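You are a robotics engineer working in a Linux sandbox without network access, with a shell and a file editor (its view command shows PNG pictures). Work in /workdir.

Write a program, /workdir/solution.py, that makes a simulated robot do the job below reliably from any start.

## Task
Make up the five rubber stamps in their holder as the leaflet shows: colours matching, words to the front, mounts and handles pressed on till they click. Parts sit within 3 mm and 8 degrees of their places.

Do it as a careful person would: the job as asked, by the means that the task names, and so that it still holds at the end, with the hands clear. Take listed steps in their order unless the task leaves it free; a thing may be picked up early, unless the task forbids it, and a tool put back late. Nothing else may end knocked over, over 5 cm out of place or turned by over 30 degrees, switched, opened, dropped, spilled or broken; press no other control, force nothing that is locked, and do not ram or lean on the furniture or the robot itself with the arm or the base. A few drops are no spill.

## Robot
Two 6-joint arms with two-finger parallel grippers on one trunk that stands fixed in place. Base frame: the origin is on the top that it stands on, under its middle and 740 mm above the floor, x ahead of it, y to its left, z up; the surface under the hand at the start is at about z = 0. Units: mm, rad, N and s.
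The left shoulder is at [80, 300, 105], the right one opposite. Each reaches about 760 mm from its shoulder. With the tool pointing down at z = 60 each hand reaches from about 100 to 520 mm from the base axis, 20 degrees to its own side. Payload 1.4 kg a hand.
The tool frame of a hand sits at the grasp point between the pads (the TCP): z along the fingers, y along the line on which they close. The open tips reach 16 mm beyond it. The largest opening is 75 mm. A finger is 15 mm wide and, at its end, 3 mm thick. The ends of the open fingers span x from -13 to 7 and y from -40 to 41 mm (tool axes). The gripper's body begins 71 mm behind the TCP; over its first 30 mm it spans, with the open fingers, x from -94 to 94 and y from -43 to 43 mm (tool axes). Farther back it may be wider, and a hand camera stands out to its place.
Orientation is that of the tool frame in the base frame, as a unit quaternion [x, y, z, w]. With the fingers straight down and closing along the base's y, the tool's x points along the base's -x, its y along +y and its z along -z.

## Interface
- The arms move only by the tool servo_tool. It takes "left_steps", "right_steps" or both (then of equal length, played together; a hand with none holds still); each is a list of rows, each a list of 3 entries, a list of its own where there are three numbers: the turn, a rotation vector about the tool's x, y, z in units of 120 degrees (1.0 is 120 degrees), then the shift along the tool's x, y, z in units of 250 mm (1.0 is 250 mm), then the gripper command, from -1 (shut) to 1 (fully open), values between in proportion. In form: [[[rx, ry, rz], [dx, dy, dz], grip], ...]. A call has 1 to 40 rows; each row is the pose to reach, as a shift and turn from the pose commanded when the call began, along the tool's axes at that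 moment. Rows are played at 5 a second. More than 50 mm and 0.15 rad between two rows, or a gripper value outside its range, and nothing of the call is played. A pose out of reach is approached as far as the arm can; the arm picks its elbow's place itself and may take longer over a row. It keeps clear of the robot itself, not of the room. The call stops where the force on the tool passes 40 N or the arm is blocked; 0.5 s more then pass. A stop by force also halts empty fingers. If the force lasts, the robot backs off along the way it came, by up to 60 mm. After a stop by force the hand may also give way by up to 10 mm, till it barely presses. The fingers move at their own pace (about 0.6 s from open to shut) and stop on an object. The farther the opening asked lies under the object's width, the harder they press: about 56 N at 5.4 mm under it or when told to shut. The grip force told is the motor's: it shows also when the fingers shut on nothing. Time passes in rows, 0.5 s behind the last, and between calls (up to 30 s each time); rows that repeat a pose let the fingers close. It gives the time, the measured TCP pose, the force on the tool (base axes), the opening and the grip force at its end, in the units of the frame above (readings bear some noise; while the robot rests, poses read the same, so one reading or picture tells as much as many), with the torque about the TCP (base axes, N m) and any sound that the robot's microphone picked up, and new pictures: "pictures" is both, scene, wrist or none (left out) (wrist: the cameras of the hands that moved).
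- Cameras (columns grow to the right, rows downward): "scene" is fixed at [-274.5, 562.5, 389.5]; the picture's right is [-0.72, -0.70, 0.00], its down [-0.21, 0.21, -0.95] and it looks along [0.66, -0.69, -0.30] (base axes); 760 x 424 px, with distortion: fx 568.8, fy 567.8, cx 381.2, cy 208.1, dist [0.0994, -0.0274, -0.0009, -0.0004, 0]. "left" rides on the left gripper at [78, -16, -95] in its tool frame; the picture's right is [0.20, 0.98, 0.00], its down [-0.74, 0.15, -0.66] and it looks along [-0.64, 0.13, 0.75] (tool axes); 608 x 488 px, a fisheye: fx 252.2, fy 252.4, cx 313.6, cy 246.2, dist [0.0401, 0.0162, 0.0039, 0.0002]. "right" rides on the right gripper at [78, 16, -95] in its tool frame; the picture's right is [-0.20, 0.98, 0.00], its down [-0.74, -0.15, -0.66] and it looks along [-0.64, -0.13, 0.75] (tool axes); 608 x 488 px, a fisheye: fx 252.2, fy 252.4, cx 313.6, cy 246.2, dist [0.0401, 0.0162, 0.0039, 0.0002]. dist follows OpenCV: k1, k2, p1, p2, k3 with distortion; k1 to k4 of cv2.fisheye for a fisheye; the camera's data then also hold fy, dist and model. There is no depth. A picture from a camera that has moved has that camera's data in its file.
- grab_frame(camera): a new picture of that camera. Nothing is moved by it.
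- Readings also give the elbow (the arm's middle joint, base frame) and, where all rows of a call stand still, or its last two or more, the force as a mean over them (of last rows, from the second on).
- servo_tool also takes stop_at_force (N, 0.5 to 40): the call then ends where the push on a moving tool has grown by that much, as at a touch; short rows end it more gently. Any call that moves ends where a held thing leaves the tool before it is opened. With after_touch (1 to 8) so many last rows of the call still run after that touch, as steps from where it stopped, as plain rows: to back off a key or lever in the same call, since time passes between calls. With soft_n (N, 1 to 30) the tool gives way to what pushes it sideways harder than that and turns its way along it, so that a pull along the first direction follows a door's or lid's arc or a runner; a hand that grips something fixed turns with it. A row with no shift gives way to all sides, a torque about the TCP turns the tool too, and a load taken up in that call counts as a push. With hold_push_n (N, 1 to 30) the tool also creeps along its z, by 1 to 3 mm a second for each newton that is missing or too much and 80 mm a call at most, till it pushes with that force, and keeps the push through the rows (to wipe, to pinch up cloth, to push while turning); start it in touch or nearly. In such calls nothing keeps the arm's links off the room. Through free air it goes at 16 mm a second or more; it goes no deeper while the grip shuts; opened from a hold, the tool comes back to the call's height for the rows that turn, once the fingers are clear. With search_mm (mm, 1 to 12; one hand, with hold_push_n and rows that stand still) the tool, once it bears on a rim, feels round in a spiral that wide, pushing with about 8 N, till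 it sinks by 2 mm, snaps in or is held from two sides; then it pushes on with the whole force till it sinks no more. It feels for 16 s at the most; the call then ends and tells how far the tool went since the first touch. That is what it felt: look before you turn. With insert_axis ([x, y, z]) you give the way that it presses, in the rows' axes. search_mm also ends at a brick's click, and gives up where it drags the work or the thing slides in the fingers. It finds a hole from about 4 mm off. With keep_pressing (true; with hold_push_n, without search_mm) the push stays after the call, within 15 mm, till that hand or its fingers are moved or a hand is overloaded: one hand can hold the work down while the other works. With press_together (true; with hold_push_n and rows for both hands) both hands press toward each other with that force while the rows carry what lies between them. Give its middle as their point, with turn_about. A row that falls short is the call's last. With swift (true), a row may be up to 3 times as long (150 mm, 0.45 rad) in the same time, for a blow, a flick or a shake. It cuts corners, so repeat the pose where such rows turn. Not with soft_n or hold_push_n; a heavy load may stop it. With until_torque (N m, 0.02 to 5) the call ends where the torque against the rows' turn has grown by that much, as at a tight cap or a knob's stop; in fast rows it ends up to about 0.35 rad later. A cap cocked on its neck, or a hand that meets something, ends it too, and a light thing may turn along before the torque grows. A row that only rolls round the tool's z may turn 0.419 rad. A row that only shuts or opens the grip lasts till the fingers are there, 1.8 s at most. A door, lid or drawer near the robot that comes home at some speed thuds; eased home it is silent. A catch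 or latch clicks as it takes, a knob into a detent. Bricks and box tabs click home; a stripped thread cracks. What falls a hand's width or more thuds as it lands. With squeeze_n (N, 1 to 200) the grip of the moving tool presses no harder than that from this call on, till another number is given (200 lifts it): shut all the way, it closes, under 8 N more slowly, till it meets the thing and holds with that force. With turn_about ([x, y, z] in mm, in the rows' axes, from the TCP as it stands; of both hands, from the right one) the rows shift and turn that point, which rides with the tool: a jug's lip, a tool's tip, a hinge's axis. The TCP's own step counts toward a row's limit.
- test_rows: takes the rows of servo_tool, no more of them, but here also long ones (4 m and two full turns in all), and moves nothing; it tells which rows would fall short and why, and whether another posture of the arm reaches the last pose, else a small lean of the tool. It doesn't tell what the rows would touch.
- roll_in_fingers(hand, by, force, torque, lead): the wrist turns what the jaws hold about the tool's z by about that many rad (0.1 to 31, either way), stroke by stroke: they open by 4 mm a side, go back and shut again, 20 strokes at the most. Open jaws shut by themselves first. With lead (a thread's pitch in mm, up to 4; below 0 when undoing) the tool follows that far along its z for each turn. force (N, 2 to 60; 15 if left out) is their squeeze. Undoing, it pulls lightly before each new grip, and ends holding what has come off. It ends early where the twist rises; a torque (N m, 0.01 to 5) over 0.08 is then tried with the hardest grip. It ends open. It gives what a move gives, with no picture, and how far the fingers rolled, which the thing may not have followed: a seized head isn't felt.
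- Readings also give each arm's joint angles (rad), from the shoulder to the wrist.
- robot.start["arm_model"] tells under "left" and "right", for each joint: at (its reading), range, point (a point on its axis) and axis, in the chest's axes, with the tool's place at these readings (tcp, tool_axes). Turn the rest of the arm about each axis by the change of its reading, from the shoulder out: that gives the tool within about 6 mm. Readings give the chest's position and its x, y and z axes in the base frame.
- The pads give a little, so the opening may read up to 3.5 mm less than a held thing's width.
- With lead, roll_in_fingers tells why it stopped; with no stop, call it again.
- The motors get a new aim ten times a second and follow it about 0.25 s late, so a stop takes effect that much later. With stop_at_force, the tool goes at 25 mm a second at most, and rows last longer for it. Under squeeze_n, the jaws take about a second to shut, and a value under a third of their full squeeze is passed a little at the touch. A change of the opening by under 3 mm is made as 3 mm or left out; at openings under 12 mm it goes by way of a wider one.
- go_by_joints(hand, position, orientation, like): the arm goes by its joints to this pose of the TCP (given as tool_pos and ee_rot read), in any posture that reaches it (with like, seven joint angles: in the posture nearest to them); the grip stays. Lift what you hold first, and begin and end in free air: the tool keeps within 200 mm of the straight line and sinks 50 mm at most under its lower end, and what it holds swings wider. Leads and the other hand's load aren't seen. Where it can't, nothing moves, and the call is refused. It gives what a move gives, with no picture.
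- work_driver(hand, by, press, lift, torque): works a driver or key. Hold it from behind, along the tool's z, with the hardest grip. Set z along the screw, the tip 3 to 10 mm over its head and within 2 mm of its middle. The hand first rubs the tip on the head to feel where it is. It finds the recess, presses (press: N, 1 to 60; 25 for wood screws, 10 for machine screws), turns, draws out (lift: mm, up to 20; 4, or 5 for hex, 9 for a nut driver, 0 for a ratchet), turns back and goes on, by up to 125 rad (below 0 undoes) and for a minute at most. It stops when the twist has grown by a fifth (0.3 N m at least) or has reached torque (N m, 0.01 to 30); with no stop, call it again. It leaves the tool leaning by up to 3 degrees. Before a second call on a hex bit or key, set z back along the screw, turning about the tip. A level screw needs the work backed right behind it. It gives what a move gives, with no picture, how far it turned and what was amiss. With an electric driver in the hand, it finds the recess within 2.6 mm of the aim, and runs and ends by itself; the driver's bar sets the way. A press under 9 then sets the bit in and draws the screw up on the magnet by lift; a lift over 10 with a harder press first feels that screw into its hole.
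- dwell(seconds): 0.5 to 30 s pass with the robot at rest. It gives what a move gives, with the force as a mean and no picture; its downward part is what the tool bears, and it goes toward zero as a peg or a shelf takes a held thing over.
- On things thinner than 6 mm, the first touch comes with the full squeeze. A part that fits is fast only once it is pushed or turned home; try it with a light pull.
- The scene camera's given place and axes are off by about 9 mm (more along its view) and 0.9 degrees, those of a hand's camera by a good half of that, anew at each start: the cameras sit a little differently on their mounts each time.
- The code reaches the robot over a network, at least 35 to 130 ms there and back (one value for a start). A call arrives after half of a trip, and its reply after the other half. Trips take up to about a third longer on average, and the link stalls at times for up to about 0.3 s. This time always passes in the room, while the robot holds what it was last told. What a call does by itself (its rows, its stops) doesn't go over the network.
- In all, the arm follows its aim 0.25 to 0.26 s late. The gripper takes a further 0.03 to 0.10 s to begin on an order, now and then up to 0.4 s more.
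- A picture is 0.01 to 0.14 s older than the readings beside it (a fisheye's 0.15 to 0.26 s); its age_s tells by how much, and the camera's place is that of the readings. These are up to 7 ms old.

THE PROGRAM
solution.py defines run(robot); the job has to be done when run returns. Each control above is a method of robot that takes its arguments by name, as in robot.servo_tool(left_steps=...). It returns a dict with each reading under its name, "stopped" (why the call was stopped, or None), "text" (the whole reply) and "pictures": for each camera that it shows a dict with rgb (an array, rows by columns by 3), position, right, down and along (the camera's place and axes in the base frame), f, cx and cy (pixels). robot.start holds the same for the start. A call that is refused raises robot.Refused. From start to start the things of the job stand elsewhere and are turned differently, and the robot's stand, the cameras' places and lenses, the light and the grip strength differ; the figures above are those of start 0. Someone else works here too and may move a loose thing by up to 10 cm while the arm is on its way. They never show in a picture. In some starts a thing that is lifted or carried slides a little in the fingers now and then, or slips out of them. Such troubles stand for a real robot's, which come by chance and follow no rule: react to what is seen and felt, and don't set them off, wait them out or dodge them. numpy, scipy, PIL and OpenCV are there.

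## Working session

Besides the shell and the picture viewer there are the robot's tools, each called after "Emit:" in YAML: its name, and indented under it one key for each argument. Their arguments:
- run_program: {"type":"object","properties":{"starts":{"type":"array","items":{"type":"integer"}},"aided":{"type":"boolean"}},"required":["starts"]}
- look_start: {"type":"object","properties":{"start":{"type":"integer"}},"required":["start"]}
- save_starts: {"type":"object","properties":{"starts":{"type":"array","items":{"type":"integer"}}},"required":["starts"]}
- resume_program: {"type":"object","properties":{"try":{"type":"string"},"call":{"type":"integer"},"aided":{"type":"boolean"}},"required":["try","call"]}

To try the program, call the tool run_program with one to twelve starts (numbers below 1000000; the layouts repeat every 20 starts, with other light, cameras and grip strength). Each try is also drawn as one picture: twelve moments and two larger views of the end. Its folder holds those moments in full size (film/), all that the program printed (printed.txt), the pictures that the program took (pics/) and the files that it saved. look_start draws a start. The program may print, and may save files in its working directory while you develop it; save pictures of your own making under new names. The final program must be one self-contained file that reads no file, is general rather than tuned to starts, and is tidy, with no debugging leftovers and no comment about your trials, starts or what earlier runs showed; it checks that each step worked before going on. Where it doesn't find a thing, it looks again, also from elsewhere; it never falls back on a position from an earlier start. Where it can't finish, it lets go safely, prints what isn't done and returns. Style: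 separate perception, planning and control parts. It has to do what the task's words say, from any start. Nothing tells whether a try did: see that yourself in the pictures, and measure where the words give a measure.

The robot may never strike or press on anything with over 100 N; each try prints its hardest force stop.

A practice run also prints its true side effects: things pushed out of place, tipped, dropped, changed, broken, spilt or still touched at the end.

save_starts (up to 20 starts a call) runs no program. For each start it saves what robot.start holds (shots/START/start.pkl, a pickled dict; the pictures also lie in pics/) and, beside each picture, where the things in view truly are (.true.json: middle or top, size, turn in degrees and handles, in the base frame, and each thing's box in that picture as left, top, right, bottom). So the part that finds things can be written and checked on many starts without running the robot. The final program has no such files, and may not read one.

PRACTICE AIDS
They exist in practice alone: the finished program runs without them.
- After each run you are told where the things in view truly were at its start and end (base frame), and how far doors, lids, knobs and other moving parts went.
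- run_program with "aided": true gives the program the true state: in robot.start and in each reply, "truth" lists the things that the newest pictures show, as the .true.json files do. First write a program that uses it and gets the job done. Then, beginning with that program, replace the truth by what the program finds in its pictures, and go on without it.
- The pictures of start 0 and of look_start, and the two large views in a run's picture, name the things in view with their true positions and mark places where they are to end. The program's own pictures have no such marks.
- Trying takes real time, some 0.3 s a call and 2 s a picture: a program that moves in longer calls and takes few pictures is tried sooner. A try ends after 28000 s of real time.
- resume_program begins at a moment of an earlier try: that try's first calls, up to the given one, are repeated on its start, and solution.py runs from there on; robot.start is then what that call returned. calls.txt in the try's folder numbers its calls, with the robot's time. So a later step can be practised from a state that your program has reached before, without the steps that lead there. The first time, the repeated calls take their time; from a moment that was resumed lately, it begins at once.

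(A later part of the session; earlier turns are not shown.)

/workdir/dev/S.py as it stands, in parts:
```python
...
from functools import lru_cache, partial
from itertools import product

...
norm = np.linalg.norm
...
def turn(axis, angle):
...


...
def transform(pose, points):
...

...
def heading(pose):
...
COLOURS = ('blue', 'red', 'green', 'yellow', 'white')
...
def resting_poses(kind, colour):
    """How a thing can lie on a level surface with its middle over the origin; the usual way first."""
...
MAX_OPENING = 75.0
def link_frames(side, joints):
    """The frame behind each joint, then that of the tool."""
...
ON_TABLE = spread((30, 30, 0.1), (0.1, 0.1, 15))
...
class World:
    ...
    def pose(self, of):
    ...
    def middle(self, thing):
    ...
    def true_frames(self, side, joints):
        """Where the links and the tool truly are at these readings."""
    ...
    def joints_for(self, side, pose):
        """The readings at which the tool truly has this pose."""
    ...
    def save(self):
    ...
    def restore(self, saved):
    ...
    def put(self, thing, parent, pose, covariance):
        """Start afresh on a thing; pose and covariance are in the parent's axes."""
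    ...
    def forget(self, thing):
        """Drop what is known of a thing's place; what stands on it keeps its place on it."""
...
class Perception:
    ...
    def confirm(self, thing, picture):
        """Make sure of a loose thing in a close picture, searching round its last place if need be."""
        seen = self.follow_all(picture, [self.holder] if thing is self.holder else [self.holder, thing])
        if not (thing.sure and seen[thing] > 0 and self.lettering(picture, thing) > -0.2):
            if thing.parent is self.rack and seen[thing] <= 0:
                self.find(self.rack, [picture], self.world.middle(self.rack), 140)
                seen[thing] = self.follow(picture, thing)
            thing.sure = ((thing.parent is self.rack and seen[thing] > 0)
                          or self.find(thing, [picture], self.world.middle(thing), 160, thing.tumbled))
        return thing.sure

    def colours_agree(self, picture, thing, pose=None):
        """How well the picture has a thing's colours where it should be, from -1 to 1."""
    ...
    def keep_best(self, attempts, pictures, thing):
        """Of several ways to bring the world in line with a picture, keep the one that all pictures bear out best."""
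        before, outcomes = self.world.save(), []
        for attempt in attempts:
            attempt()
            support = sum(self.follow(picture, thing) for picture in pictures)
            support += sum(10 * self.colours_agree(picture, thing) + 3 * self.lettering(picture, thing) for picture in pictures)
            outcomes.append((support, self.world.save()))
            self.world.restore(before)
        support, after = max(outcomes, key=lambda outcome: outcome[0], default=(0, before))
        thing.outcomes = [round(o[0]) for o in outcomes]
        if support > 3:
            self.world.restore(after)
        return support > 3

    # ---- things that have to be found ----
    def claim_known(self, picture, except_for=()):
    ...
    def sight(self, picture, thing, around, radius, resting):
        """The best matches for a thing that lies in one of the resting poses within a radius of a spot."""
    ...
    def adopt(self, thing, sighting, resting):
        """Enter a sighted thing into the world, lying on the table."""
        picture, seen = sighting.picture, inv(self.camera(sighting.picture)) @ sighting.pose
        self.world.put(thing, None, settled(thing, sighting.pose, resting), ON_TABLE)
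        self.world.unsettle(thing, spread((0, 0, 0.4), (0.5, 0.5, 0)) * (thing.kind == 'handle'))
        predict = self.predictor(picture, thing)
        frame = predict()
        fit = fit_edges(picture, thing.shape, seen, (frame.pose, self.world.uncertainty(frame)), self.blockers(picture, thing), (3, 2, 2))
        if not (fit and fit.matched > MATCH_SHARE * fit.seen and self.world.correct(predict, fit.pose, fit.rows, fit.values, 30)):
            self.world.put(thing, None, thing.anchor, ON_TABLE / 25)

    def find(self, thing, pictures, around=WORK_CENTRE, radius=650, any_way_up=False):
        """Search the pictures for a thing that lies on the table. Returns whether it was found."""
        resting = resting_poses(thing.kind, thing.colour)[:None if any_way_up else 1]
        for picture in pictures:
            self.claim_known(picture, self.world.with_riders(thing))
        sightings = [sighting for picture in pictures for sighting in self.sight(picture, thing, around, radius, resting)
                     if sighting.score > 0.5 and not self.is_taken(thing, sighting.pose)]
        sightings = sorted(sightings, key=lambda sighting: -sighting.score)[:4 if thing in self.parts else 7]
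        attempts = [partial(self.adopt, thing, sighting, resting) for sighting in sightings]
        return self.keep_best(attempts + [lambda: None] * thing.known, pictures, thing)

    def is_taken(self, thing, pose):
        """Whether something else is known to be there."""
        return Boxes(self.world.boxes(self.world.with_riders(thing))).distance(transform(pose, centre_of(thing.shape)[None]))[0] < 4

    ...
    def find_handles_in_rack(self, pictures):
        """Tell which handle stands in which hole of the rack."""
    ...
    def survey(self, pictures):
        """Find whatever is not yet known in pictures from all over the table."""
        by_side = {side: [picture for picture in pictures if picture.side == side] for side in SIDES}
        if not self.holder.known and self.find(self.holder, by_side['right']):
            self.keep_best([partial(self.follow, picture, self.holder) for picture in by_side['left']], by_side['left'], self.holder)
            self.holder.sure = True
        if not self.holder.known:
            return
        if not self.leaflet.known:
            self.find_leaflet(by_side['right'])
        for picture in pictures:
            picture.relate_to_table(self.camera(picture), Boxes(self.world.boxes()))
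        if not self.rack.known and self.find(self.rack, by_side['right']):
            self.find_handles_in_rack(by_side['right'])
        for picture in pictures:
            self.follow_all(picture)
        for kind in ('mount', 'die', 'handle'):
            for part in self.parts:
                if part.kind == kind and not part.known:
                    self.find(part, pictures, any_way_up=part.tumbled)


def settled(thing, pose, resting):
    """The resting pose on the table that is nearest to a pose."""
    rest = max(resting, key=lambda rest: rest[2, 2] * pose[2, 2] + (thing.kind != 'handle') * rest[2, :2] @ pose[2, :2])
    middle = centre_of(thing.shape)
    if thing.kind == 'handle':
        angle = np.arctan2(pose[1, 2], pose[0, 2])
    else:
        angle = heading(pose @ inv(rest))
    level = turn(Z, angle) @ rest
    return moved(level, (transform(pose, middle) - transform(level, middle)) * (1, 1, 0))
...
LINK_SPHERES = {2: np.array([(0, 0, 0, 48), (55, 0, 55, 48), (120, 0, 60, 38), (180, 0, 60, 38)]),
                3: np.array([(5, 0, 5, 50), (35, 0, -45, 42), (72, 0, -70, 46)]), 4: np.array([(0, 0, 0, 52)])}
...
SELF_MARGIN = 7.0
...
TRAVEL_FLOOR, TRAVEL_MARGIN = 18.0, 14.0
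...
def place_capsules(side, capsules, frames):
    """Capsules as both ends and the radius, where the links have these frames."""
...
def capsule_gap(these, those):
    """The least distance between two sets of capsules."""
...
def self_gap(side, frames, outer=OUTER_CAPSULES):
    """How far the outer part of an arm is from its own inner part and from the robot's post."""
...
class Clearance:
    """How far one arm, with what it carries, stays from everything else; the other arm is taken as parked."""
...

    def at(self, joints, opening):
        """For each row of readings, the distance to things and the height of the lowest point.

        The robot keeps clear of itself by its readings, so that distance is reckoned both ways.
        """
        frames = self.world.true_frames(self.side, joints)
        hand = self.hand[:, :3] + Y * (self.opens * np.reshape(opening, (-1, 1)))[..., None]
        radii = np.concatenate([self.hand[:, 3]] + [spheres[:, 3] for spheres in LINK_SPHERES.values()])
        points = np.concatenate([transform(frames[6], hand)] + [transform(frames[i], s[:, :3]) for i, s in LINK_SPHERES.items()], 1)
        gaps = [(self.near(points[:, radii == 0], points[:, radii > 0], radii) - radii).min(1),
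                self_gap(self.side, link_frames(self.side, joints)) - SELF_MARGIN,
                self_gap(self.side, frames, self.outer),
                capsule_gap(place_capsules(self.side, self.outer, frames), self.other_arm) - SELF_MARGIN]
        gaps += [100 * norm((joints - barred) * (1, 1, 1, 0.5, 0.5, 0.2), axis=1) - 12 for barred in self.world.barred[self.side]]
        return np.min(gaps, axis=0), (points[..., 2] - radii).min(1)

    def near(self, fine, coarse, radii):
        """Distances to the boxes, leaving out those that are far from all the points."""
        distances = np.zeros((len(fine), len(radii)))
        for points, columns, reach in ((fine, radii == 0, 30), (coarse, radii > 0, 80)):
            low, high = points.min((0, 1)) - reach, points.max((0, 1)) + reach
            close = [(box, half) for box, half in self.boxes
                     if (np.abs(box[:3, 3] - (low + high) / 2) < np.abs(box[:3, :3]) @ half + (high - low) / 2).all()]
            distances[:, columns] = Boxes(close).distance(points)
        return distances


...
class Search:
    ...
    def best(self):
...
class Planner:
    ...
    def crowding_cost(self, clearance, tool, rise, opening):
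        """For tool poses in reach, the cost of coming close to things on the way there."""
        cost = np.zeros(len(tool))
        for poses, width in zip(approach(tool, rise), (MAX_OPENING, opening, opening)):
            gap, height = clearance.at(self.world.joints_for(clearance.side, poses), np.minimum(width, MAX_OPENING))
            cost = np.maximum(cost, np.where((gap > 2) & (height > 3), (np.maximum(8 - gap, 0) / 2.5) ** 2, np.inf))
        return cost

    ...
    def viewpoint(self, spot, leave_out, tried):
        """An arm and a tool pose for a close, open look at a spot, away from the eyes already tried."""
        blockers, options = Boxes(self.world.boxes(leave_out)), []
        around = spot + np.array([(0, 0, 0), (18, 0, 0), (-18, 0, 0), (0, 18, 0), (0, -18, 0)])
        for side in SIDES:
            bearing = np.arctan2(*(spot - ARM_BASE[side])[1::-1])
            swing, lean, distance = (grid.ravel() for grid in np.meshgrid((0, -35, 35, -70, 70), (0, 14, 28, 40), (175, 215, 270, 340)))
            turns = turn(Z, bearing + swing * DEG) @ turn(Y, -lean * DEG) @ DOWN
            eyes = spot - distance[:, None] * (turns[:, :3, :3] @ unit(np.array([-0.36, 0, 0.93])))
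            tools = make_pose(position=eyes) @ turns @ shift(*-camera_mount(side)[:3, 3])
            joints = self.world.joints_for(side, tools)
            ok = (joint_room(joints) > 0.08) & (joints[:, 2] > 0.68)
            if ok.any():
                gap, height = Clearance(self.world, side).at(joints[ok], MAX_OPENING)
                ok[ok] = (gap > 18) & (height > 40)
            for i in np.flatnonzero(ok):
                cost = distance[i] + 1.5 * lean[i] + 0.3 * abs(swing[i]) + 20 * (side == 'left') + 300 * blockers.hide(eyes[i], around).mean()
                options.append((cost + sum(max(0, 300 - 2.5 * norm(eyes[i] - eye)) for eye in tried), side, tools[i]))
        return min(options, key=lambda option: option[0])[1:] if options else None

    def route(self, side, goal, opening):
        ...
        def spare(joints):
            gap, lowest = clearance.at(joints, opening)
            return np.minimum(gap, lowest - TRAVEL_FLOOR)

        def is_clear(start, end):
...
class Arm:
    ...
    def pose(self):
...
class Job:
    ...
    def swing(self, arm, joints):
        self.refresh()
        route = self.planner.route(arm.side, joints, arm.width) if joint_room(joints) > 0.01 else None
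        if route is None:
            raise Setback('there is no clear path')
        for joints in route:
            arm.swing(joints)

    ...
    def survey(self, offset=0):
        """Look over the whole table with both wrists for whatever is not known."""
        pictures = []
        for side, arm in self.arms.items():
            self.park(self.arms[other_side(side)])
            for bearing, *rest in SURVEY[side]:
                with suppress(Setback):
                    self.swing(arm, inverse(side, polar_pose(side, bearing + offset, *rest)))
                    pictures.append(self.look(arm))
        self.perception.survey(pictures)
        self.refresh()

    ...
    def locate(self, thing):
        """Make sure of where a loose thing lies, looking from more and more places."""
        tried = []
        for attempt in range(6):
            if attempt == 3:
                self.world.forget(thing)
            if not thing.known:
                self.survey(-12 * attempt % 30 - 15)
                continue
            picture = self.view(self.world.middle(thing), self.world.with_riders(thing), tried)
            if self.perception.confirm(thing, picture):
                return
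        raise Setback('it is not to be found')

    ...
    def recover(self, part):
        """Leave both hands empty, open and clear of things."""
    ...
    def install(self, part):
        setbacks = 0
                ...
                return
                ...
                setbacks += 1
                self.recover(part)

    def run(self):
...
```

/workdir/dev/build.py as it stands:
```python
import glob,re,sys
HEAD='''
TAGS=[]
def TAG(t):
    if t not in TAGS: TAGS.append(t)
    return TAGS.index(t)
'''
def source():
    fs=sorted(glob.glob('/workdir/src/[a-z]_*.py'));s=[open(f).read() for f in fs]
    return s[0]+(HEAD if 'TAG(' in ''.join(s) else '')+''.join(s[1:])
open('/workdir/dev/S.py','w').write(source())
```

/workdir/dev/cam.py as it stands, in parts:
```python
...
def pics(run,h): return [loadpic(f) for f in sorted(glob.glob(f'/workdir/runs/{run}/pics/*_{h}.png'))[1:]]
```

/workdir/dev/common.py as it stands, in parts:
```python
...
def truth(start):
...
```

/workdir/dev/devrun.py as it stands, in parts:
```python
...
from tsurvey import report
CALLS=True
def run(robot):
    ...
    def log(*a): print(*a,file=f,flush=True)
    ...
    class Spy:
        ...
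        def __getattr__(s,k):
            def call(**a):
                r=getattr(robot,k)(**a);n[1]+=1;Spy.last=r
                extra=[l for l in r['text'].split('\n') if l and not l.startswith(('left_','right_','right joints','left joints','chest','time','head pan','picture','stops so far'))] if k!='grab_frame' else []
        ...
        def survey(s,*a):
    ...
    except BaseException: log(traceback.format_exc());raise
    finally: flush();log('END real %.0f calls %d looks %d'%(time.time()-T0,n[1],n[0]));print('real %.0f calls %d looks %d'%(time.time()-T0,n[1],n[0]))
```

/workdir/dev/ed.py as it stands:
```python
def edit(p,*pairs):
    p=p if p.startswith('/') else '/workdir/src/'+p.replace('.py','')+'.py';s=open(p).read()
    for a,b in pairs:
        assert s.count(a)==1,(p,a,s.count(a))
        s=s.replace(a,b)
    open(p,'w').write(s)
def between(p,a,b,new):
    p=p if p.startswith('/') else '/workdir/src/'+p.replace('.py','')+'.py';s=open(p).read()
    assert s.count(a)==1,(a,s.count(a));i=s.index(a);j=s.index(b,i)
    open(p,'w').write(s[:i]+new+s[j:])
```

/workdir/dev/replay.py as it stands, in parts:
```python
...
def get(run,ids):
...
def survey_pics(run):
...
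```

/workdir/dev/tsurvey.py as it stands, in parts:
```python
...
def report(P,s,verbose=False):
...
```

```bash
cd /workdir/dev; export OMP_NUM_THREADS=1; python - <<'E'
from ed import *
between('g_planning',"    def at(self, joints, opening):","    def near(self",'''    def at(self, joints, opening):
        """For each row of readings, the distances to things and to the robot itself, and the height of the lowest point.

        The robot keeps clear of itself by its readings, so that distance is reckoned both ways.
        """
        frames = self.world.true_frames(self.side, joints)
        hand = self.hand[:, :3] + Y * (self.opens * np.reshape(opening, (-1, 1)))[..., None]
        radii = np.concatenate([self.hand[:, 3]] + [spheres[:, 3] for spheres in LINK_SPHERES.values()])
        points = np.concatenate([transform(frames[6], hand)] + [transform(frames[i], s[:, :3]) for i, s in LINK_SPHERES.items()], 1)
        own = [self_gap(self.side, link_frames(self.side, joints)) - SELF_MARGIN, self_gap(self.side, frames, self.outer),
               capsule_gap(place_capsules(self.side, self.outer, frames), self.other_arm) - SELF_MARGIN]
        own += [100 * norm((joints - barred) * (1, 1, 1, 0.5, 0.5, 0.2), axis=1) - 12 for barred in self.world.barred[self.side]]
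        things = (self.near(points[:, radii == 0], points[:, radii > 0], radii) - radii).min(1)
        return things, np.min(own, axis=0), (points[..., 2] - radii).min(1)

''')
edit('g_planning',("""            gap, height = clearance.at(self.world.joints_for(clearance.side, poses), np.minimum(width, MAX_OPENING))
""","""            *gaps, height = clearance.at(self.world.joints_for(clearance.side, poses), np.minimum(width, MAX_OPENING))
            gap = np.minimum(*gaps)
"""),
("""                gap, height = Clearance(self.world, side).at(joints[ok], MAX_OPENING)
                ok[ok] = (gap > 18) & (height > 40)
""","""                gap, own_gap, height = Clearance(self.world, side).at(joints[ok], MAX_OPENING)
                ok[ok] = (gap > 18) & (own_gap > 12) & (height > 40)
"""),
("""            gap, lowest = clearance.at(joints, opening)
            return np.minimum(gap, lowest - TRAVEL_FLOOR)
""","""            gap, own_gap, lowest = clearance.at(joints, opening)
            return np.min([gap, own_gap + TRAVEL_MARGIN - 3, lowest - TRAVEL_FLOOR], axis=0)
"""))
E
python build.py; python tplan.py 12 13 & python t41.py 019_start0; wait; cat zoom.py
```

```text
12 15s 42 db:L2 dw:R3 mb:R5 mr:R12(30/30)R0 mw:R2 hb:R1 hr:R1 hg:R1 hy:R1 hw:R1
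8 1.18 [ 2. -3. -0.  0. -0. -0.]
8 0.97 [ 50.  -2.  -1.  -0.   0. 180.]
8 1.09 [-31.  -1.  -2.  -0.  -0.  -0.]
8 0.79 [109.  -2.  -1.  -0.  -0.   0.]
9 1.18 [42.  1. -3. -0. -0. -0.]
9 1.07 [-32.  -2.  -0.  -0.   0.   0.]
9 1.07 [84. -2. -0. -0. -0. -0.]
10 1.35 [-627. -224.   -5.   -1.   -0.   97.]
10 1.29 [-615. -186.    1.    0.   -0.   95.]
10 1.62 [  3.  -0.  -1.   0.   0. 180.]
10 1.29 [-612. -242.   -0.    0.   -0.   96.]
11 1.25 [-658. -195.   -0.    0.   -0.  -64.]
11 1.24 [-631. -155.   -2.   -0.    0.   97.]
11 1.27 [-613. -235.    2.    0.    0.   96.]
11 1.05 [-649. -238.   -2.   -0.   -0.  119.]
12 1.06 [ 35.  -1.  -0.   0.   0. 180.]
12 0.97 [-29.  -0.  -2.  -0.  -0.  -0.]
12 0.93 [90. -1. -2. -0.  0. -0.]
[206, 17, 11, 12, -5, 23, 19] [  2.  -1.  -0.   0.  -0. 180.]
13 23s 54 dr:L16(30/30)R0 dy:L11(30/30) dw:L7R0 mr:R5(22/22) my:R1
from replay import *
def zoom(pic,w,things,center,size=(150,110),k=5,fits=(),gamma=.7):
    """crop round a world point, with the model edges of things drawn as the world has them"""
    cam=inv(w.camera_frame(pic.side).pose);c=pic.project(transform(cam,center));x0,y0=int(c[0]-size[0]/2),int(c[1]-size[1]/2);x0=max(x0,0);y0=max(y0,0)
    im=pic.rgb[y0:y0+size[1],x0:x0+size[0],::-1];im=np.clip((np.maximum(im,0)/np.percentile(im,98))**gamma*255,0,255).astype(np.uint8)
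    im=cv2.resize(im,(size[0]*k,size[1]*k),interpolation=cv2.INTER_CUBIC);P=Perception(w)
    for t in things:
        e,px,*_=visible_edges(pic,t.shape,cam@w.pose(t),P.blockers(pic,t))
        for p in px: cv2.circle(im,tuple(np.int32(((p-(x0,y0)+.5)*k-.5)*16)),24,(255,0,255),-1,16,4)
    return im[::-1,::-1].copy()
def after(run,i):
    """picture i with the world as it was at the next look (same joints)"""
    Ls=get(run,(i,i+1));w,P,by,pic=take(Ls[i]);return Ls[i],w,P,by,pic
if __name__=='__main__':
    run=sys.argv[1];ims=[]
    for i,L in get(run,map(int,sys.argv[2:])).items():
        w,P,by,pic=take(L);t=by[L['part']];w.unsettle(t,CREEP);w.unsettle(by['holder'],NUDGE);P.follow_all(pic,[by['holder'],t])
        im=zoom(pic,w,[x for x in w.things if x.known],w.middle(t));cv2.putText(im,str(i),(5,15),0,.5,(0,0,0));ims.append(im)
    grid(ims,2)
```

```bash
cd /workdir/dev; export OMP_NUM_THREADS=1; python - <<'E'
from ed import *
edit('f_perception',
("""        sightings = sorted(sightings, key=lambda sighting: -sighting.score)[:4 if thing in self.parts else 7]
""","""        sightings.sort(key=lambda sighting: -sighting.score - sum(max(self.colours_agree(picture, thing, sighting.pose), 0)
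                                                                   for picture in pictures) / 2)
        sightings = sightings[:4 if thing in self.parts else 7]
"""),
("""        self.world.put(thing, None, settled(thing, sighting.pose, resting), ON_TABLE)
""","""        if thing is self.rack and thing.known and self.world.pose(thing)[:3, 0] @ sighting.pose[:3, 0] < 0:
            sighting, seen = sighting._replace(pose=sighting.pose @ turn(Z, np.pi)), seen @ turn(Z, np.pi)
        self.world.put(thing, None, settled(thing, sighting.pose, resting), ON_TABLE)
"""),
("""        if not self.rack.known and self.find(self.rack, by_side['right']):
            self.find_handles_in_rack(by_side['right'])
""","""        if not self.rack.known:
            for handle in self.parts:
                if handle.parent is self.rack:
                    self.world.forget(handle)
            if self.find(self.rack, by_side['right']):
                self.find_handles_in_rack(by_side['right'])
"""))
edit('i_job',
("""        if route is None:
            raise""","""        if route is None:
            self.world.barred[arm.side].append(joints)
            raise"""),
("""            if attempt == 3:
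                self.world.forget(thing)
""","""            if attempt == 3:
                self.world.forget(thing)
                if thing.kind == 'handle':
                    self.world.forget(self.rack)
"""))
edit('/workdir/dev/devrun.py',
("                r=getattr(robot,k)(**a);","                if time.process_time()>CAP: raise RuntimeError('cpu cap')\n                r=getattr(robot,k)(**a);"),
("CALLS=True","CALLS=True;CAP=520"),
("log('END real %.0f calls","log('END cpu %.0f'%time.process_time(),'real %.0f calls"))
E
python build.py; cat > t53.py <<'E'
from replay import *
from tsurvey import report
for run in sys.argv[1:]:
    t0=time.time();w,P,by,pics=survey_pics(run);P.survey(pics);print(run,'%.0fs'%(time.time()-t0),report(P,int(run.split('start')[1])),flush=True)
E
python t53.py 019_start0 019_start1 015_start8 & python t53.py 019_start7 019_start19; wait
```

```text
019_start7 73s leaflet 2.90 [ 637. -234.] -90; green die [86, 73, 69, 79] d563 a172; yellow die [71, 73, 75, 63] d3 a90; green handle [91, 83, 87, 74] d557 a0
019_start0 79s leaflet 2.76 [ 613. -196.] -92; yellow die [87, 100, 93, 85] d10 a-90; red handle [208, 213, 208, 213] d8 a0
019_start1 68s leaflet 2.48 [548.  72.] -45; red die [163, 161, 161, 160] d5 a-0; blue mount [122, 122, 121, 120] d6 a-1; yellow mount [210, 199, 204, 206] d6 a-0; white mount [168, 166, 167, 167] d6 a1
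019_start19 86s leaflet 2.54 [505. 107.] -46
015_start8 66s leaflet 3.07 [ 604. -197.] -93; red die [143, 141, 140, 87] d6 a1
```

```bash
cd /workdir/dev; export OMP_NUM_THREADS=1; grep -h '^survey' ../runs/019_start7/log.txt | head -1 | cut -c1-300; cat > t54.py <<'E'
from replay import *
from tsurvey import report
run=sys.argv[1];name=sys.argv[2];start=int(run.split('start')[1]);w,P,by,pics=survey_pics(run);tr=truth(start)
f0=P.find
def find(thing,pictures,*a,**k):
    if thing.name==name:
        for p in pictures: P.claim_known(p,[thing])
        for p in pictures:
            for s in P.sight(p,thing,WORK_CENTRE,650,resting_poses(thing.kind,thing.colour)[:1]):
                print(pics.index(p),'%.2f'%s.score,s.pose[:2,3].round(),'%.0f'%(heading(s.pose)/DEG),np.array([P.colours_agree(q,thing,s.pose) for q in pictures]).round(1))
        print(tr.get(name),tr.get('lying'));f0(thing,pictures,*a,**k);print(thing.outcomes);sys.exit()
    return f0(thing,pictures,*a,**k)
P.find=find;P.survey(pics)
E
python t54.py 019_start7 'green die'
```

```text
survey leaflet 2.90 [ 637. -234.] -90; red die [160, 167, 164, 163] d6 a-1; green die [146, 143, 146, 141] d7 a1; yellow die [70, 61, 70, 72] d6 a90 [('left', [0.1, 0.1, 0.2, 1.1, -0.2, 1.0]), ('right', [1.2, 0.2, -0.0, -0.7, 1.9, 1.0])] {'left': 8, 'right': 7}
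0 1.62 [511. 145.] -129 [0.8 0.8 0.8 0.  0.  0.8 0.8 0.  0.  0.7 0.3 0.  0.9]
1 1.43 [510. 144.] -127 [0.8 0.8 0.8 0.  0.  0.8 0.8 0.  0.  0.7 0.3 0.  0.8]
2 1.53 [508. 144.] -131 [0.8 0.8 0.8 0.  0.  0.8 0.7 0.  0.  0.7 0.2 0.  0.8]
5 1.53 [508. 146.] -131 [0.8 0.7 0.7 0.  0.  0.8 0.5 0.  0.  0.7 0.2 0.  0.8]
6 1.60 [514. 144.] -131 [0.8 0.8 0.8 0.  0.  0.8 0.8 0.  0.  0.6 0.3 0.  0.8]
7 1.36 [ 406. -406.] -147 [0.  0.5 0.6 0.6 0.5 0.7 0.  0.7 0.8 0.8 0.8 0.  0.8]
8 1.27 [ 403. -404.] 46 [0.  0.5 0.6 0.6 0.6 0.7 0.  0.8 0.8 0.8 0.8 0.  0.8]
9 1.31 [ 401. -407.] 38 [0.  0.7 0.7 0.7 0.6 0.8 0.  0.8 0.8 0.8 0.8 0.  0.8]
9 1.41 [506. 144.] -128 [0.8 0.7 0.7 0.  0.  0.8 0.5 0.  0.  0.7 0.2 0.  0.8]
10 1.45 [ 398. -415.] 144 [0.  0.8 0.8 0.8 0.7 0.8 0.  0.5 0.6 0.8 0.8 0.  0.7]
11 0.45 [338. 322.] 66 [-0.9 -0.9 -0.9  0.   0.   0.  -0.9  0.   0.   0.  -0.9  0.4  0. ]
11 0.44 [503.  20.] -4 [-0.9 -0.9 -0.9 -0.9  0.  -0.9 -0.9  0.   0.  -0.3 -0.3 -0.  -0.5]
11 0.49 [327. 299.] -117 [-0.9 -0.9 -0.9  0.   0.  -0.1 -0.9  0.   0.   0.  -0.9  0.5  0. ]
12 1.26 [ 402. -408.] 37 [0.  0.7 0.7 0.7 0.6 0.8 0.  0.7 0.8 0.8 0.8 0.  0.8]
12 1.62 [512. 146.] -132 [0.8 0.8 0.7 0.  0.  0.8 0.5 0.  0.  0.7 0.3 0.  0.8]
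[[ -0.67   0.74   0.   516.  ]
 [ -0.74  -0.67   0.   142.  ]
 [  0.     0.     1.     0.  ]
 [  0.     0.     0.     1.  ]] ('green', array([ 402., -404.,   11.]), -9.0)
[71, 88, 64, 67]
```

```bash
cd /workdir/dev; export OMP_NUM_THREADS=1; python - <<'E'
from ed import *
between('f_perception',"        sightings.sort(key=lambda sighting: -sighting.score - sum","    def is_taken",'''        if thing not in self.parts:
            sightings = [sighting._replace(score=sighting.score + sum(self.colours_agree(picture, thing, sighting.pose)
                                                                      for picture in pictures) / 2) for sighting in sightings]
        chosen = []
        for sighting in sorted(sightings, key=lambda sighting: -sighting.score):
            if sum(norm(sighting.pose[:3, 3] - other.pose[:3, 3]) < 40 for other in chosen) < 3 and len(chosen) < 7:
                chosen.append(sighting)
        attempts = [partial(self.adopt, thing, sighting, resting) for sighting in chosen]
        return self.keep_best(attempts + [lambda: None] * thing.known, pictures, thing)

''')
edit('f_perception',
('''        """Of several ways to bring the world in line with a picture, keep the one that all pictures bear out best."""
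''','''        """Of several ways to place a thing, keep the one that all pictures bear out best; returns how well, or zero."""
'''),
("""        if support > 3:
            self.world.restore(after)
        return support > 3
""","""        if support < 3:
            return 0.0
        self.world.restore(after)
        return support
"""),
('''on the table. Returns whether it was found."""''','''on the table. Returns how well it was seen, or zero."""'''),
("""                          or self.find(thing, [picture], self.world.middle(thing), 160, thing.tumbled))""",
"""                          or self.find(thing, [picture], self.world.middle(thing), 160, thing.tumbled) > 0)"""),
("""        for kind in ('mount', 'die', 'handle'):
            for part in self.parts:
                if part.kind == kind and not part.known:
                    self.find(part, pictures, any_way_up=part.tumbled)
""",'''        for part in self.parts:
            if part.kind == 'mount' and not part.known:
                self.find(part, pictures, any_way_up=part.tumbled)
        for colour in COLOURS:
            self.find_alike([part for part in self.parts if part.colour == colour and part.kind != 'mount' and not part.known], pictures)

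    def find_alike(self, parts, pictures):
        """Find parts of one colour, which may be taken for each other, in the order that suits the pictures best."""
        before, outcomes = self.world.save(), []
        for order in permutations(parts):
            self.world.restore(before)
            outcomes.append((sum(self.find(part, pictures, any_way_up=part.tumbled) for part in order), self.world.save()))
        self.world.restore(max(outcomes, key=lambda outcome: outcome[0])[1])
'''))
edit('a_geometry',("import product","import permutations, product"))
edit('i_job',
("""                self.world.forget(thing)
                if thing.kind == 'handle':
                    self.world.forget(self.rack)
""","""                for other in self.parts:
                    if other is thing or other.colour == thing.colour and not other.sure:
                        self.world.forget(other)
                self.world.forget(self.rack if thing.kind == 'handle' else thing)
"""))
E
python build.py; python t53.py 019_start0 019_start1  & python t53.py 019_start7 019_start19; wait
```

```text
019_start7 71s leaflet 2.90 [ 637. -234.] -90; green die [146, 144, 147, 84, 64, 87] d6 a1; yellow die [70, 98, 86] d7 a1
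019_start0 78s leaflet 2.76 [ 613. -196.] -92; yellow die [87, 92, 93] d9 a0
019_start1 62s leaflet 2.48 [548.  72.] -45; red die [163, 162, 161, 6, -20, -29, -25] d5 a-0; blue mount [121, 120, 121, 149, 157, 64, -57] d218 a36; red mount [123, 121, 117, -10, -43, -64] d5 a-1; green mount [87, 85, 46, 78, -38] d124 a-14; yellow mount [203, 203, 208] d6 a-0; white mount [14, -80, -67, -79, 3, -75, 14] d413 a-143
019_start19 82s leaflet 2.54 [505. 107.] -46
```

```bash
cd /workdir/dev; export OMP_NUM_THREADS=1; python - <<'E'
from ed import *
between('f_perception',"        chosen = []\n","        return self.keep_best(attempts +",'''        sightings.sort(key=lambda sighting: -sighting.score)
        attempts = [partial(self.adopt, thing, sighting, resting) for sighting in sightings[:4 if thing in self.parts else 7]]
''')
E
python build.py; python t53.py 019_start0 019_start1  & python t53.py 019_start7 019_start19; wait
```

```text
019_start7 62s leaflet 2.90 [ 637. -234.] -90; green die [145, 143, 141, 147] d6 a1; yellow die [86, 63, 70, 72] d7 a-91
019_start0 65s leaflet 2.76 [ 613. -196.] -92; green die [84, 94, 82, 94] d7 a1; yellow die [88, 97, 85, 92] d7 a1
019_start1 52s leaflet 2.48 [548.  72.] -45; blue mount [120, 119, 122, 117] d6 a-0; yellow mount [203, 204, 202, 202] d5 a-0; white mount [166, 166, 166, 166] d5 a1
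019_start19 69s leaflet 2.54 [505. 107.] -46; white die [129, 130, 130, 130] d5 a0
```

```bash
cd /workdir/dev; python - <<'E'
from ed import *
edit('i_job',("""                self.recover(part)
""","""                with suppress(Setback):
                    self.recover(part)
"""))
E
python build.py; cat ../solution.py
```

```text
import sys; sys.path.insert(0,'/workdir/dev')
from devrun import run
```

Emit:
run_program:
  starts: [2,3,4,5,6,9,10,12,13,15,16,17]

```text
start 2: the simulator could not run this start; take another

start 3: the program ran to its end; ended at 1628 s after 739 calls; force stops 0; side effects: none; picture: runs/023_start3/film.png
truly, at the start (base frame, mm): stamp holder middle [235.0, -164.0, 10.0], turned -77.0 degrees; blue stamp die middle [507.0, 81.0, 8.0], turned 173.0 degrees; red stamp die middle [232.0, 251.0, 8.0], turned -5.0 degrees; green stamp die middle [378.0, 234.0, 8.0], turned -113.0 degrees; yellow stamp die middle [337.0, 90.0, 8.0], turned 121.0 degrees; white stamp die middle [426.0, -8.0, 8.0], turned -52.0 degrees; received stamp mount middle [413.0, -449.0, 9.0], turned -127.0 degrees; blue stamp handle middle [402.0, -287.0, 35.0], turned -87.0 degrees; urgent stamp mount middle [340.0, -574.0, 9.0], turned -169.0 degrees; red stamp handle middle [392.0, -101.0, 35.0], turned -87.0 degrees; copy stamp mount middle [180.0, -437.0, 9.0], turned 156.0 degrees; green stamp handle middle [406.0, -349.0, 35.0], turned -87.0 degrees; paid stamp mount middle [255.0, -471.0, 9.0], turned -105.0 degrees; yellow stamp handle middle [395.0, -163.0, 35.0], turned -87.0 degrees; void stamp mount middle [320.0, -475.0, 9.0], turned -63.0 degrees; white stamp handle middle [399.0, -225.0, 35.0], turned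 -87.0 degrees
truly, at the end (base frame, mm): stamp holder middle [235.0, -164.0, 10.0], turned -77.0 degrees; blue stamp die middle [206.0, -41.0, 24.0], turned -77.0 degrees; red stamp die middle [223.0, -114.0, 24.0], turned -77.0 degrees; green stamp die middle [238.0, -180.0, 24.0], turned -77.0 degrees; yellow stamp die middle [253.0, -242.0, 24.0], turned -77.0 degrees; white stamp die middle [266.0, -299.0, 24.0], turned -77.0 degrees; received stamp mount middle [206.0, -41.0, 35.0], turned -79.0 degrees; blue stamp handle middle [206.0, -41.0, 63.0], turned -94.0 degrees; urgent stamp mount middle [223.0, -114.0, 35.0], turned -77.0 degrees; green stamp handle middle [238.0, -180.0, 63.0], turned 28.0 degrees; paid stamp mount middle [253.0, -242.0, 35.0], turned -77.0 degrees; yellow stamp handle middle [253.0, -242.0, 63.0], turned -122.0 degrees; void stamp mount middle [266.0, -299.0, 35.0], turned -77.0 degrees; white stamp handle middle [266.0, -299.0, 63.0], turned -167.0 degrees; handle block middle [398.0, -225.0, 8.0], turned -87.0 degrees; leaflet middle [581.0, -180.0, 133.0], turned -90.0 degrees
red die: it does not go in
red die: it does not go in
white handle: it has moved
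All five stamps are made up.
real 1841 calls 739 looks 115

start 4: the simulator could not run this start; take another

start 5: the program ran to its end; ended at 1992 s after 909 calls; force stops 0; side effects: none; picture: runs/023_start5/film.png
truly, at the start (base frame, mm): stamp holder middle [299.0, -179.0, 10.0], turned -84.0 degrees; blue stamp die middle [467.0, 45.0, 8.0], turned -153.0 degrees; red stamp die middle [554.0, 227.0, 8.0], turned -15.0 degrees; green stamp die middle [535.0, 152.0, 8.0], turned 116.0 degrees; yellow stamp die middle [449.0, 313.0, 8.0], turned 131.0 degrees; white stamp die middle [178.0, 32.0, 8.0], turned 162.0 degrees; received stamp mount middle [401.0, -462.0, 9.0], turned -105.0 degrees; blue stamp handle middle [438.0, -228.0, 35.0], turned -89.0 degrees; urgent stamp mount middle [479.0, -462.0, 9.0], turned -103.0 degrees; red stamp handle middle [435.0, -42.0, 35.0], turned -89.0 degrees; copy stamp mount middle [178.0, -376.0, 9.0], turned -170.0 degrees; green stamp handle middle [440.0, -290.0, 35.0], turned -89.0 degrees; paid stamp mount middle [434.0, -372.0, 9.0], turned -74.0 degrees; yellow stamp handle middle [436.0, -104.0, 35.0], turned -89.0 degrees; void stamp mount middle [313.0, -515.0, 9.0], turned -69.0 degrees; white stamp handle middle [437.0, -166.0, 35.0], turned -89.0 degrees
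truly, at the end (base frame, mm): stamp holder middle [299.0, -179.0, 10.0], turned -84.0 degrees; blue stamp die middle [287.0, -53.0, 24.0], turned -84.0 degrees; red stamp die middle [294.0, -127.0, 24.0], turned -84.0 degrees; green stamp die middle [301.0, -195.0, 24.0], turned -84.0 degrees; yellow stamp die middle [307.0, -259.0, 24.0], turned -84.0 degrees; white stamp die middle [312.0, -317.0, 24.0], turned -84.0 degrees; received stamp mount middle [287.0, -53.0, 35.0], turned -85.0 degrees; blue stamp handle middle [287.0, -53.0, 63.0], turned -25.0 degrees; urgent stamp mount middle [294.0, -127.0, 35.0], turned -84.0 degrees; red stamp handle middle [294.0, -127.0, 63.0], turned 126.0 degrees; copy stamp mount middle [301.0, -195.0, 35.0], turned -85.0 degrees; green stamp handle middle [67.0, -173.0, 11.0], turned 83.0 degrees; paid stamp mount middle [307.0, -259.0, 35.0], turned -84.0 degrees; yellow stamp handle middle [307.0, -259.0, 63.0], turned -129.0 degrees; void stamp mount middle [312.0, -317.0, 35.0], turned -84.0 degrees; white stamp handle middle [312.0, -317.0, 63.0], turned -69.0 degrees
red die: it does not go in
white mount: the holder is not where it was
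white mount: the holder is not where it was
green handle: it does not go in
green handle: it is not where it was seen
green handle: no hand can take it
green handle: no hand can take it
green handle: no hand can take it
green handle: no hand can take it
green handle: no hand can take it
green handle: no hand can take it
Not done: green handle
real 2051 calls 909 looks 148

start 6: the simulator could not run this start; take another

start 9: the simulator could not run this start; take another

start 10: the program ran to its end; ended at 1874 s after 891 calls; force stops 0; side effects: none; picture: runs/023_start10/film.png
truly, at the start (base frame, mm): stamp holder middle [269.0, -163.0, 10.0], turned -110.0 degrees; blue stamp die middle [498.0, 296.0, 8.0], turned -83.0 degrees; red stamp die middle [405.0, 75.0, 8.0], turned 97.0 degrees; green stamp die middle [454.0, 144.0, 8.0], turned 68.0 degrees; yellow stamp die middle [574.0, 213.0, 8.0], turned 89.0 degrees; white stamp die middle [300.0, 75.0, 8.0], turned 89.0 degrees; received stamp mount middle [456.0, -433.0, 9.0], turned -54.0 degrees; blue stamp handle middle [409.0, -188.0, 35.0], turned -92.0 degrees; urgent stamp mount middle [405.0, -517.0, 9.0], turned 129.0 degrees; red stamp handle middle [415.0, -3.0, 35.0], turned -92.0 degrees; copy stamp mount middle [377.0, -379.0, 9.0], turned -95.0 degrees; green stamp handle middle [406.0, -250.0, 35.0], turned -92.0 degrees; paid stamp mount middle [469.0, -357.0, 9.0], turned -98.0 degrees; yellow stamp handle middle [413.0, -64.0, 35.0], turned -92.0 degrees; void stamp mount middle [268.0, -428.0, 9.0], turned 56.0 degrees; white stamp handle middle [411.0, -126.0, 35.0], turned -92.0 degrees
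truly, at the end (base frame, mm): stamp holder middle [269.0, -163.0, 10.0], turned -110.0 degrees; blue stamp die middle [312.0, -42.0, 24.0], turned -110.0 degrees; yellow stamp die middle [241.0, -236.0, 24.0], turned -110.0 degrees; white stamp die middle [221.0, -291.0, 24.0], turned -110.0 degrees; received stamp mount middle [312.0, -42.0, 35.0], turned -111.0 degrees; blue stamp handle middle [312.0, -42.0, 63.0], turned -141.0 degrees; urgent stamp mount middle [287.0, -114.0, 35.0], turned -110.0 degrees; paid stamp mount middle [241.0, -236.0, 35.0], turned -110.0 degrees; yellow stamp handle middle [241.0, -236.0, 63.0], turned -94.0 degrees; void stamp mount middle [221.0, -291.0, 35.0], turned -110.0 degrees; white stamp handle middle [221.0, -291.0, 63.0], turned -170.0 degrees; handle block middle [410.0, -126.0, 8.0], turned -92.0 degrees
red handle: it is not in its place
red handle: it is not to be found
red handle: it is not to be found
red handle: no hand can take it
red handle: no hand can take it
red handle: there is no place to look from
red handle: there is no place to look from
red handle: there is no place to look from
Not done: red handle
real 1995 calls 891 looks 165

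start 12: the program ran to its end; ended at 1518 s after 712 calls; force stops 0; side effects: none; picture: runs/023_start12/film.png
truly, at the start (base frame, mm): stamp holder middle [281.0, -100.0, 10.0], turned -45.0 degrees; blue stamp die middle [-78.0, 144.0, 8.0], turned -12.0 degrees; red stamp die middle [154.0, 111.0, 8.0], turned -117.0 degrees; green stamp die middle [38.0, 94.0, 8.0], turned 41.0 degrees; yellow stamp die middle [87.0, -105.0, 8.0], turned -54.0 degrees; white stamp die middle [100.0, 148.0, 8.0], turned -103.0 degrees; received stamp mount middle [552.0, -301.0, 9.0], turned 50.0 degrees; blue stamp handle middle [412.0, -43.0, 35.0], turned -40.0 degrees; urgent stamp mount middle [652.0, -286.0, 9.0], turned -14.0 degrees; red stamp handle middle [269.0, 75.0, 35.0], turned -40.0 degrees; copy stamp mount middle [325.0, -305.0, 9.0], turned -14.0 degrees; green stamp handle middle [460.0, -83.0, 35.0], turned -40.0 degrees; paid stamp mount middle [480.0, -217.0, 9.0], turned -37.0 degrees; yellow stamp handle middle [317.0, 36.0, 35.0], turned -40.0 degrees; void stamp mount middle [546.0, -387.0, 9.0], turned -22.0 degrees; white stamp handle middle [365.0, -4.0, 35.0], turned -40.0 degrees
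truly, at the end (base frame, mm): stamp holder middle [281.0, -99.0, 10.0], turned -45.0 degrees; blue stamp die middle [191.0, -9.0, 24.0], turned -45.0 degrees; red stamp die middle [243.0, -62.0, 24.0], turned -45.0 degrees; green stamp die middle [291.0, -111.0, 24.0], turned -45.0 degrees; yellow stamp die middle [337.0, -155.0, 24.0], turned -45.0 degrees; white stamp die middle [378.0, -196.0, 24.0], turned -45.0 degrees; received stamp mount middle [191.0, -9.0, 35.0], turned -45.0 degrees; blue stamp handle middle [191.0, -9.0, 63.0], turned 44.0 degrees; urgent stamp mount middle [243.0, -62.0, 35.0], turned -45.0 degrees; red stamp handle middle [243.0, -62.0, 63.0], turned -89.0 degrees; copy stamp mount middle [291.0, -111.0, 35.0], turned -45.0 degrees; green stamp handle middle [291.0, -111.0, 63.0], turned 120.0 degrees; paid stamp mount middle [337.0, -155.0, 35.0], turned -45.0 degrees; yellow stamp handle middle [337.0, -155.0, 63.0], turned 150.0 degrees; void stamp mount middle [378.0, -196.0, 35.0], turned -45.0 degrees; white stamp handle middle [378.0, -196.0, 63.0], turned -30.0 degrees
white die: it does not go in
All five stamps are made up.
real 1810 calls 712 looks 112

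start 13: the simulator could not run this start; take another

start 15: the program ran to its end; ended at 1512 s after 743 calls; force stops 0; side effects: none; picture: runs/023_start15/film.png
truly, at the start (base frame, mm): stamp holder middle [330.0, -201.0, 10.0], turned -41.0 degrees; blue stamp die middle [192.0, 194.0, 8.0], turned 19.0 degrees; red stamp die middle [479.0, -92.0, 8.0], turned -41.0 degrees; green stamp die middle [101.0, 19.0, 8.0], turned 28.0 degrees; yellow stamp die middle [205.0, -240.0, 8.0], turned 148.0 degrees; white stamp die middle [129.0, 241.0, 8.0], turned -115.0 degrees; received stamp mount middle [621.0, -168.0, 9.0], turned -19.0 degrees; blue stamp handle middle [418.0, -123.0, 35.0], turned -41.0 degrees; urgent stamp mount middle [690.0, -279.0, 9.0], turned -60.0 degrees; red stamp handle middle [279.0, 0.0, 35.0], turned -41.0 degrees; copy stamp mount middle [473.0, -380.0, 9.0], turned 180.0 degrees; green stamp handle middle [465.0, -164.0, 35.0], turned -41.0 degrees; paid stamp mount middle [590.0, -299.0, 9.0], turned 86.0 degrees; yellow stamp handle middle [325.0, -41.0, 35.0], turned -41.0 degrees; void stamp mount middle [530.0, -437.0, 9.0], turned -78.0 degrees; white stamp handle middle [372.0, -82.0, 35.0], turned -41.0 degrees
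truly, at the end (base frame, mm): stamp holder middle [330.0, -201.0, 10.0], turned -41.0 degrees; blue stamp die middle [235.0, -116.0, 24.0], turned -41.0 degrees; red stamp die middle [291.0, -167.0, 24.0], turned -41.0 degrees; green stamp die middle [342.0, -211.0, 24.0], turned -41.0 degrees; yellow stamp die middle [389.0, -253.0, 24.0], turned -41.0 degrees; white stamp die middle [434.0, -291.0, 24.0], turned -42.0 degrees; received stamp mount middle [235.0, -116.0, 35.0], turned -41.0 degrees; blue stamp handle middle [235.0, -116.0, 63.0], turned 4.0 degrees; urgent stamp mount middle [291.0, -167.0, 35.0], turned -42.0 degrees; red stamp handle middle [291.0, -167.0, 63.0], turned -26.0 degrees; copy stamp mount middle [342.0, -211.0, 35.0], turned -42.0 degrees; green stamp handle middle [342.0, -211.0, 63.0], turned -56.0 degrees; paid stamp mount middle [389.0, -253.0, 35.0], turned -42.0 degrees; yellow stamp handle middle [389.0, -253.0, 63.0], turned -131.0 degrees; void stamp mount middle [434.0, -291.0, 35.0], turned -41.0 degrees; white stamp handle middle [434.0, -291.0, 63.0], turned -87.0 degrees
All five stamps are made up.
real 1795 calls 743 looks 125

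start 16: the program ran to its end; ended at 1326 s after 626 calls; force stops 0; side effects: none; picture: runs/023_start16/film.png
truly, at the start (base frame, mm): stamp holder middle [317.0, -217.0, 10.0], turned -40.0 degrees; blue stamp die middle [106.0, 66.0, 8.0], turned 35.0 degrees; red stamp die middle [335.0, -6.0, 8.0], turned -58.0 degrees; green stamp die middle [311.0, 201.0, 8.0], turned -91.0 degrees; yellow stamp die middle [213.0, -235.0, 8.0], turned 131.0 degrees; received stamp mount middle [587.0, -396.0, 9.0], turned -78.0 degrees; blue stamp handle middle [431.0, -194.0, 35.0], turned -45.0 degrees; urgent stamp mount middle [703.0, -310.0, 9.0], turned 130.0 degrees; red stamp handle middle [299.0, -63.0, 35.0], turned -45.0 degrees; copy stamp mount middle [450.0, -420.0, 9.0], turned -3.0 degrees; green stamp handle middle [474.0, -238.0, 35.0], turned -45.0 degrees; paid stamp mount middle [569.0, -280.0, 9.0], turned -115.0 degrees; yellow stamp handle middle [343.0, -107.0, 35.0], turned -45.0 degrees; void stamp mount middle [448.0, -513.0, 9.0], turned -152.0 degrees; white stamp handle middle [387.0, -151.0, 35.0], turned -45.0 degrees; handle block middle [387.0, -151.0, 8.0], turned -45.0 degrees
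truly, at the end (base frame, mm): stamp holder middle [317.0, -217.0, 10.0], turned -40.0 degrees; blue stamp die middle [219.0, -136.0, 24.0], turned -40.0 degrees; red stamp die middle [277.0, -183.0, 24.0], turned -40.0 degrees; green stamp die middle [329.0, -227.0, 24.0], turned -39.0 degrees; yellow stamp die middle [378.0, -267.0, 24.0], turned -40.0 degrees; white stamp die middle [423.0, -304.0, 24.0], turned -39.0 degrees; received stamp mount middle [219.0, -136.0, 35.0], turned -40.0 degrees; blue stamp handle middle [219.0, -136.0, 63.0], turned -55.0 degrees; urgent stamp mount middle [277.0, -183.0, 35.0], turned -40.0 degrees; red stamp handle middle [277.0, -183.0, 63.0], turned 36.0 degrees; copy stamp mount middle [329.0, -227.0, 35.0], turned -39.0 degrees; green stamp handle middle [329.0, -227.0, 63.0], turned 6.0 degrees; paid stamp mount middle [378.0, -267.0, 35.0], turned -39.0 degrees; yellow stamp handle middle [378.0, -267.0, 63.0], turned -24.0 degrees; void stamp mount middle [423.0, -304.0, 35.0], turned -39.0 degrees; white stamp handle middle [423.0, -304.0, 63.0], turned 50.0 degrees
All five stamps are made up.
real 1708 calls 626 looks 104

start 17: the program did not end by itself; ended at 452 s after 203 calls; force stops 0; side effects: none; picture: runs/023_start17/film.png
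truly, at the start (base frame, mm): stamp holder middle [325.0, -244.0, 10.0], turned -86.0 degrees; blue stamp die middle [214.0, -140.0, 8.0], turned 86.0 degrees; red stamp die middle [226.0, 34.0, 8.0], turned -172.0 degrees; green stamp die middle [536.0, 36.0, 8.0], turned 64.0 degrees; yellow stamp die middle [328.0, 158.0, 8.0], turned 163.0 degrees; white stamp die middle [483.0, -102.0, 8.0], turned 90.0 degrees; received stamp mount middle [459.0, -494.0, 9.0], turned 158.0 degrees; blue stamp handle middle [414.0, -331.0, 35.0], turned -92.0 degrees; urgent stamp mount middle [539.0, -491.0, 9.0], turned 35.0 degrees; red stamp handle middle [447.0, 10.0, 11.0], turned 23.0 degrees; copy stamp mount middle [242.0, -496.0, 9.0], turned -35.0 degrees; green stamp handle middle [412.0, -393.0, 35.0], turned -92.0 degrees; paid stamp mount middle [329.0, -532.0, 9.0], turned -99.0 degrees; yellow stamp handle middle [418.0, -207.0, 35.0], turned -92.0 degrees; void stamp mount middle [369.0, -620.0, 9.0], turned -122.0 degrees; white stamp handle middle [416.0, -269.0, 35.0], turned -92.0 degrees
truly, at the end (base frame, mm): stamp holder middle [325.0, -244.0, 10.0], turned -86.0 degrees; blue stamp die middle [317.0, -117.0, 24.0], turned -86.0 degrees; red stamp die middle [322.0, -192.0, 24.0], turned -87.0 degrees; green stamp die middle [326.0, -260.0, 24.0], turned -87.0 degrees; yellow stamp die middle [328.0, 158.0, 8.0], turned 163.0 degrees; white stamp die middle [483.0, -102.0, 8.0], turned 90.0 degrees; received stamp mount middle [459.0, -494.0, 9.0], turned 158.0 degrees; blue stamp handle middle [414.0, -331.0, 35.0], turned -92.0 degrees; urgent stamp mount middle [539.0, -491.0, 9.0], turned 35.0 degrees; red stamp handle middle [447.0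, 10.0, 11.0], turned 23.0 degrees; copy stamp mount middle [242.0, -496.0, 9.0], turned -35.0 degrees; green stamp handle middle [412.0, -393.0, 35.0], turned -92.0 degrees; paid stamp mount middle [329.0, -532.0, 9.0], turned -99.0 degrees; yellow stamp handle middle [418.0, -207.0, 35.0], turned -92.0 degrees; void stamp mount middle [369.0, -620.0, 9.0], turned -122.0 degrees; white stamp handle middle [416.0, -269.0, 35.0], turned -92.0 degrees
```

```bash
cd /workdir; free -g | head -2; ls -d runs/023*; for s in 2 4 6 9 13 17; do echo "-- $s"; ls runs/023_start$s 2>/dev/null | grep -v '^v' | tr '\n' ' '; tail -n 2 runs/023_start$s/log.txt | cut -c1-200; done; tail -3 runs/023_start17/printed.txt; grep -h END runs/023*/log.txt; cat /sys/fs/cgroup/memory.max /sys/fs/cgroup/memory.events 2>/dev/null
```

```text
               total        used        free      shared  buff/cache   available
Mem:               3           0           3           0           0           3
runs/023_start10
runs/023_start12
runs/023_start13
runs/023_start15
runs/023_start16
runs/023_start17
runs/023_start2
runs/023_start3
runs/023_start4
runs/023_start5
runs/023_start6
runs/023_start9
-- 2
log.txt looks.pkl pics printed.txt solution.py -- 4
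log.txt looks.pkl pics printed.txt solution.py -- 6
log.txt looks.pkl pics printed.txt solution.py -- 9
log.txt looks.pkl pics printed.txt solution.py -- 13
log.txt looks.pkl pics printed.txt solution.py -- 17
calls.txt film film.png log.txt looks.pkl pics printed.txt solution.py   check True [ 0.3 -0.3 -0.1  0.1  0.1 -0. ]
== yellow die call 198 t 0 real 1197
END cpu 258 real 1995 calls 891 looks 165
END cpu 186 real 1810 calls 712 looks 112
END cpu 196 real 1795 calls 743 looks 125
END cpu 180 real 1708 calls 626 looks 104
END cpu 182 real 1841 calls 739 looks 115
END cpu 240 real 2051 calls 909 looks 148
```

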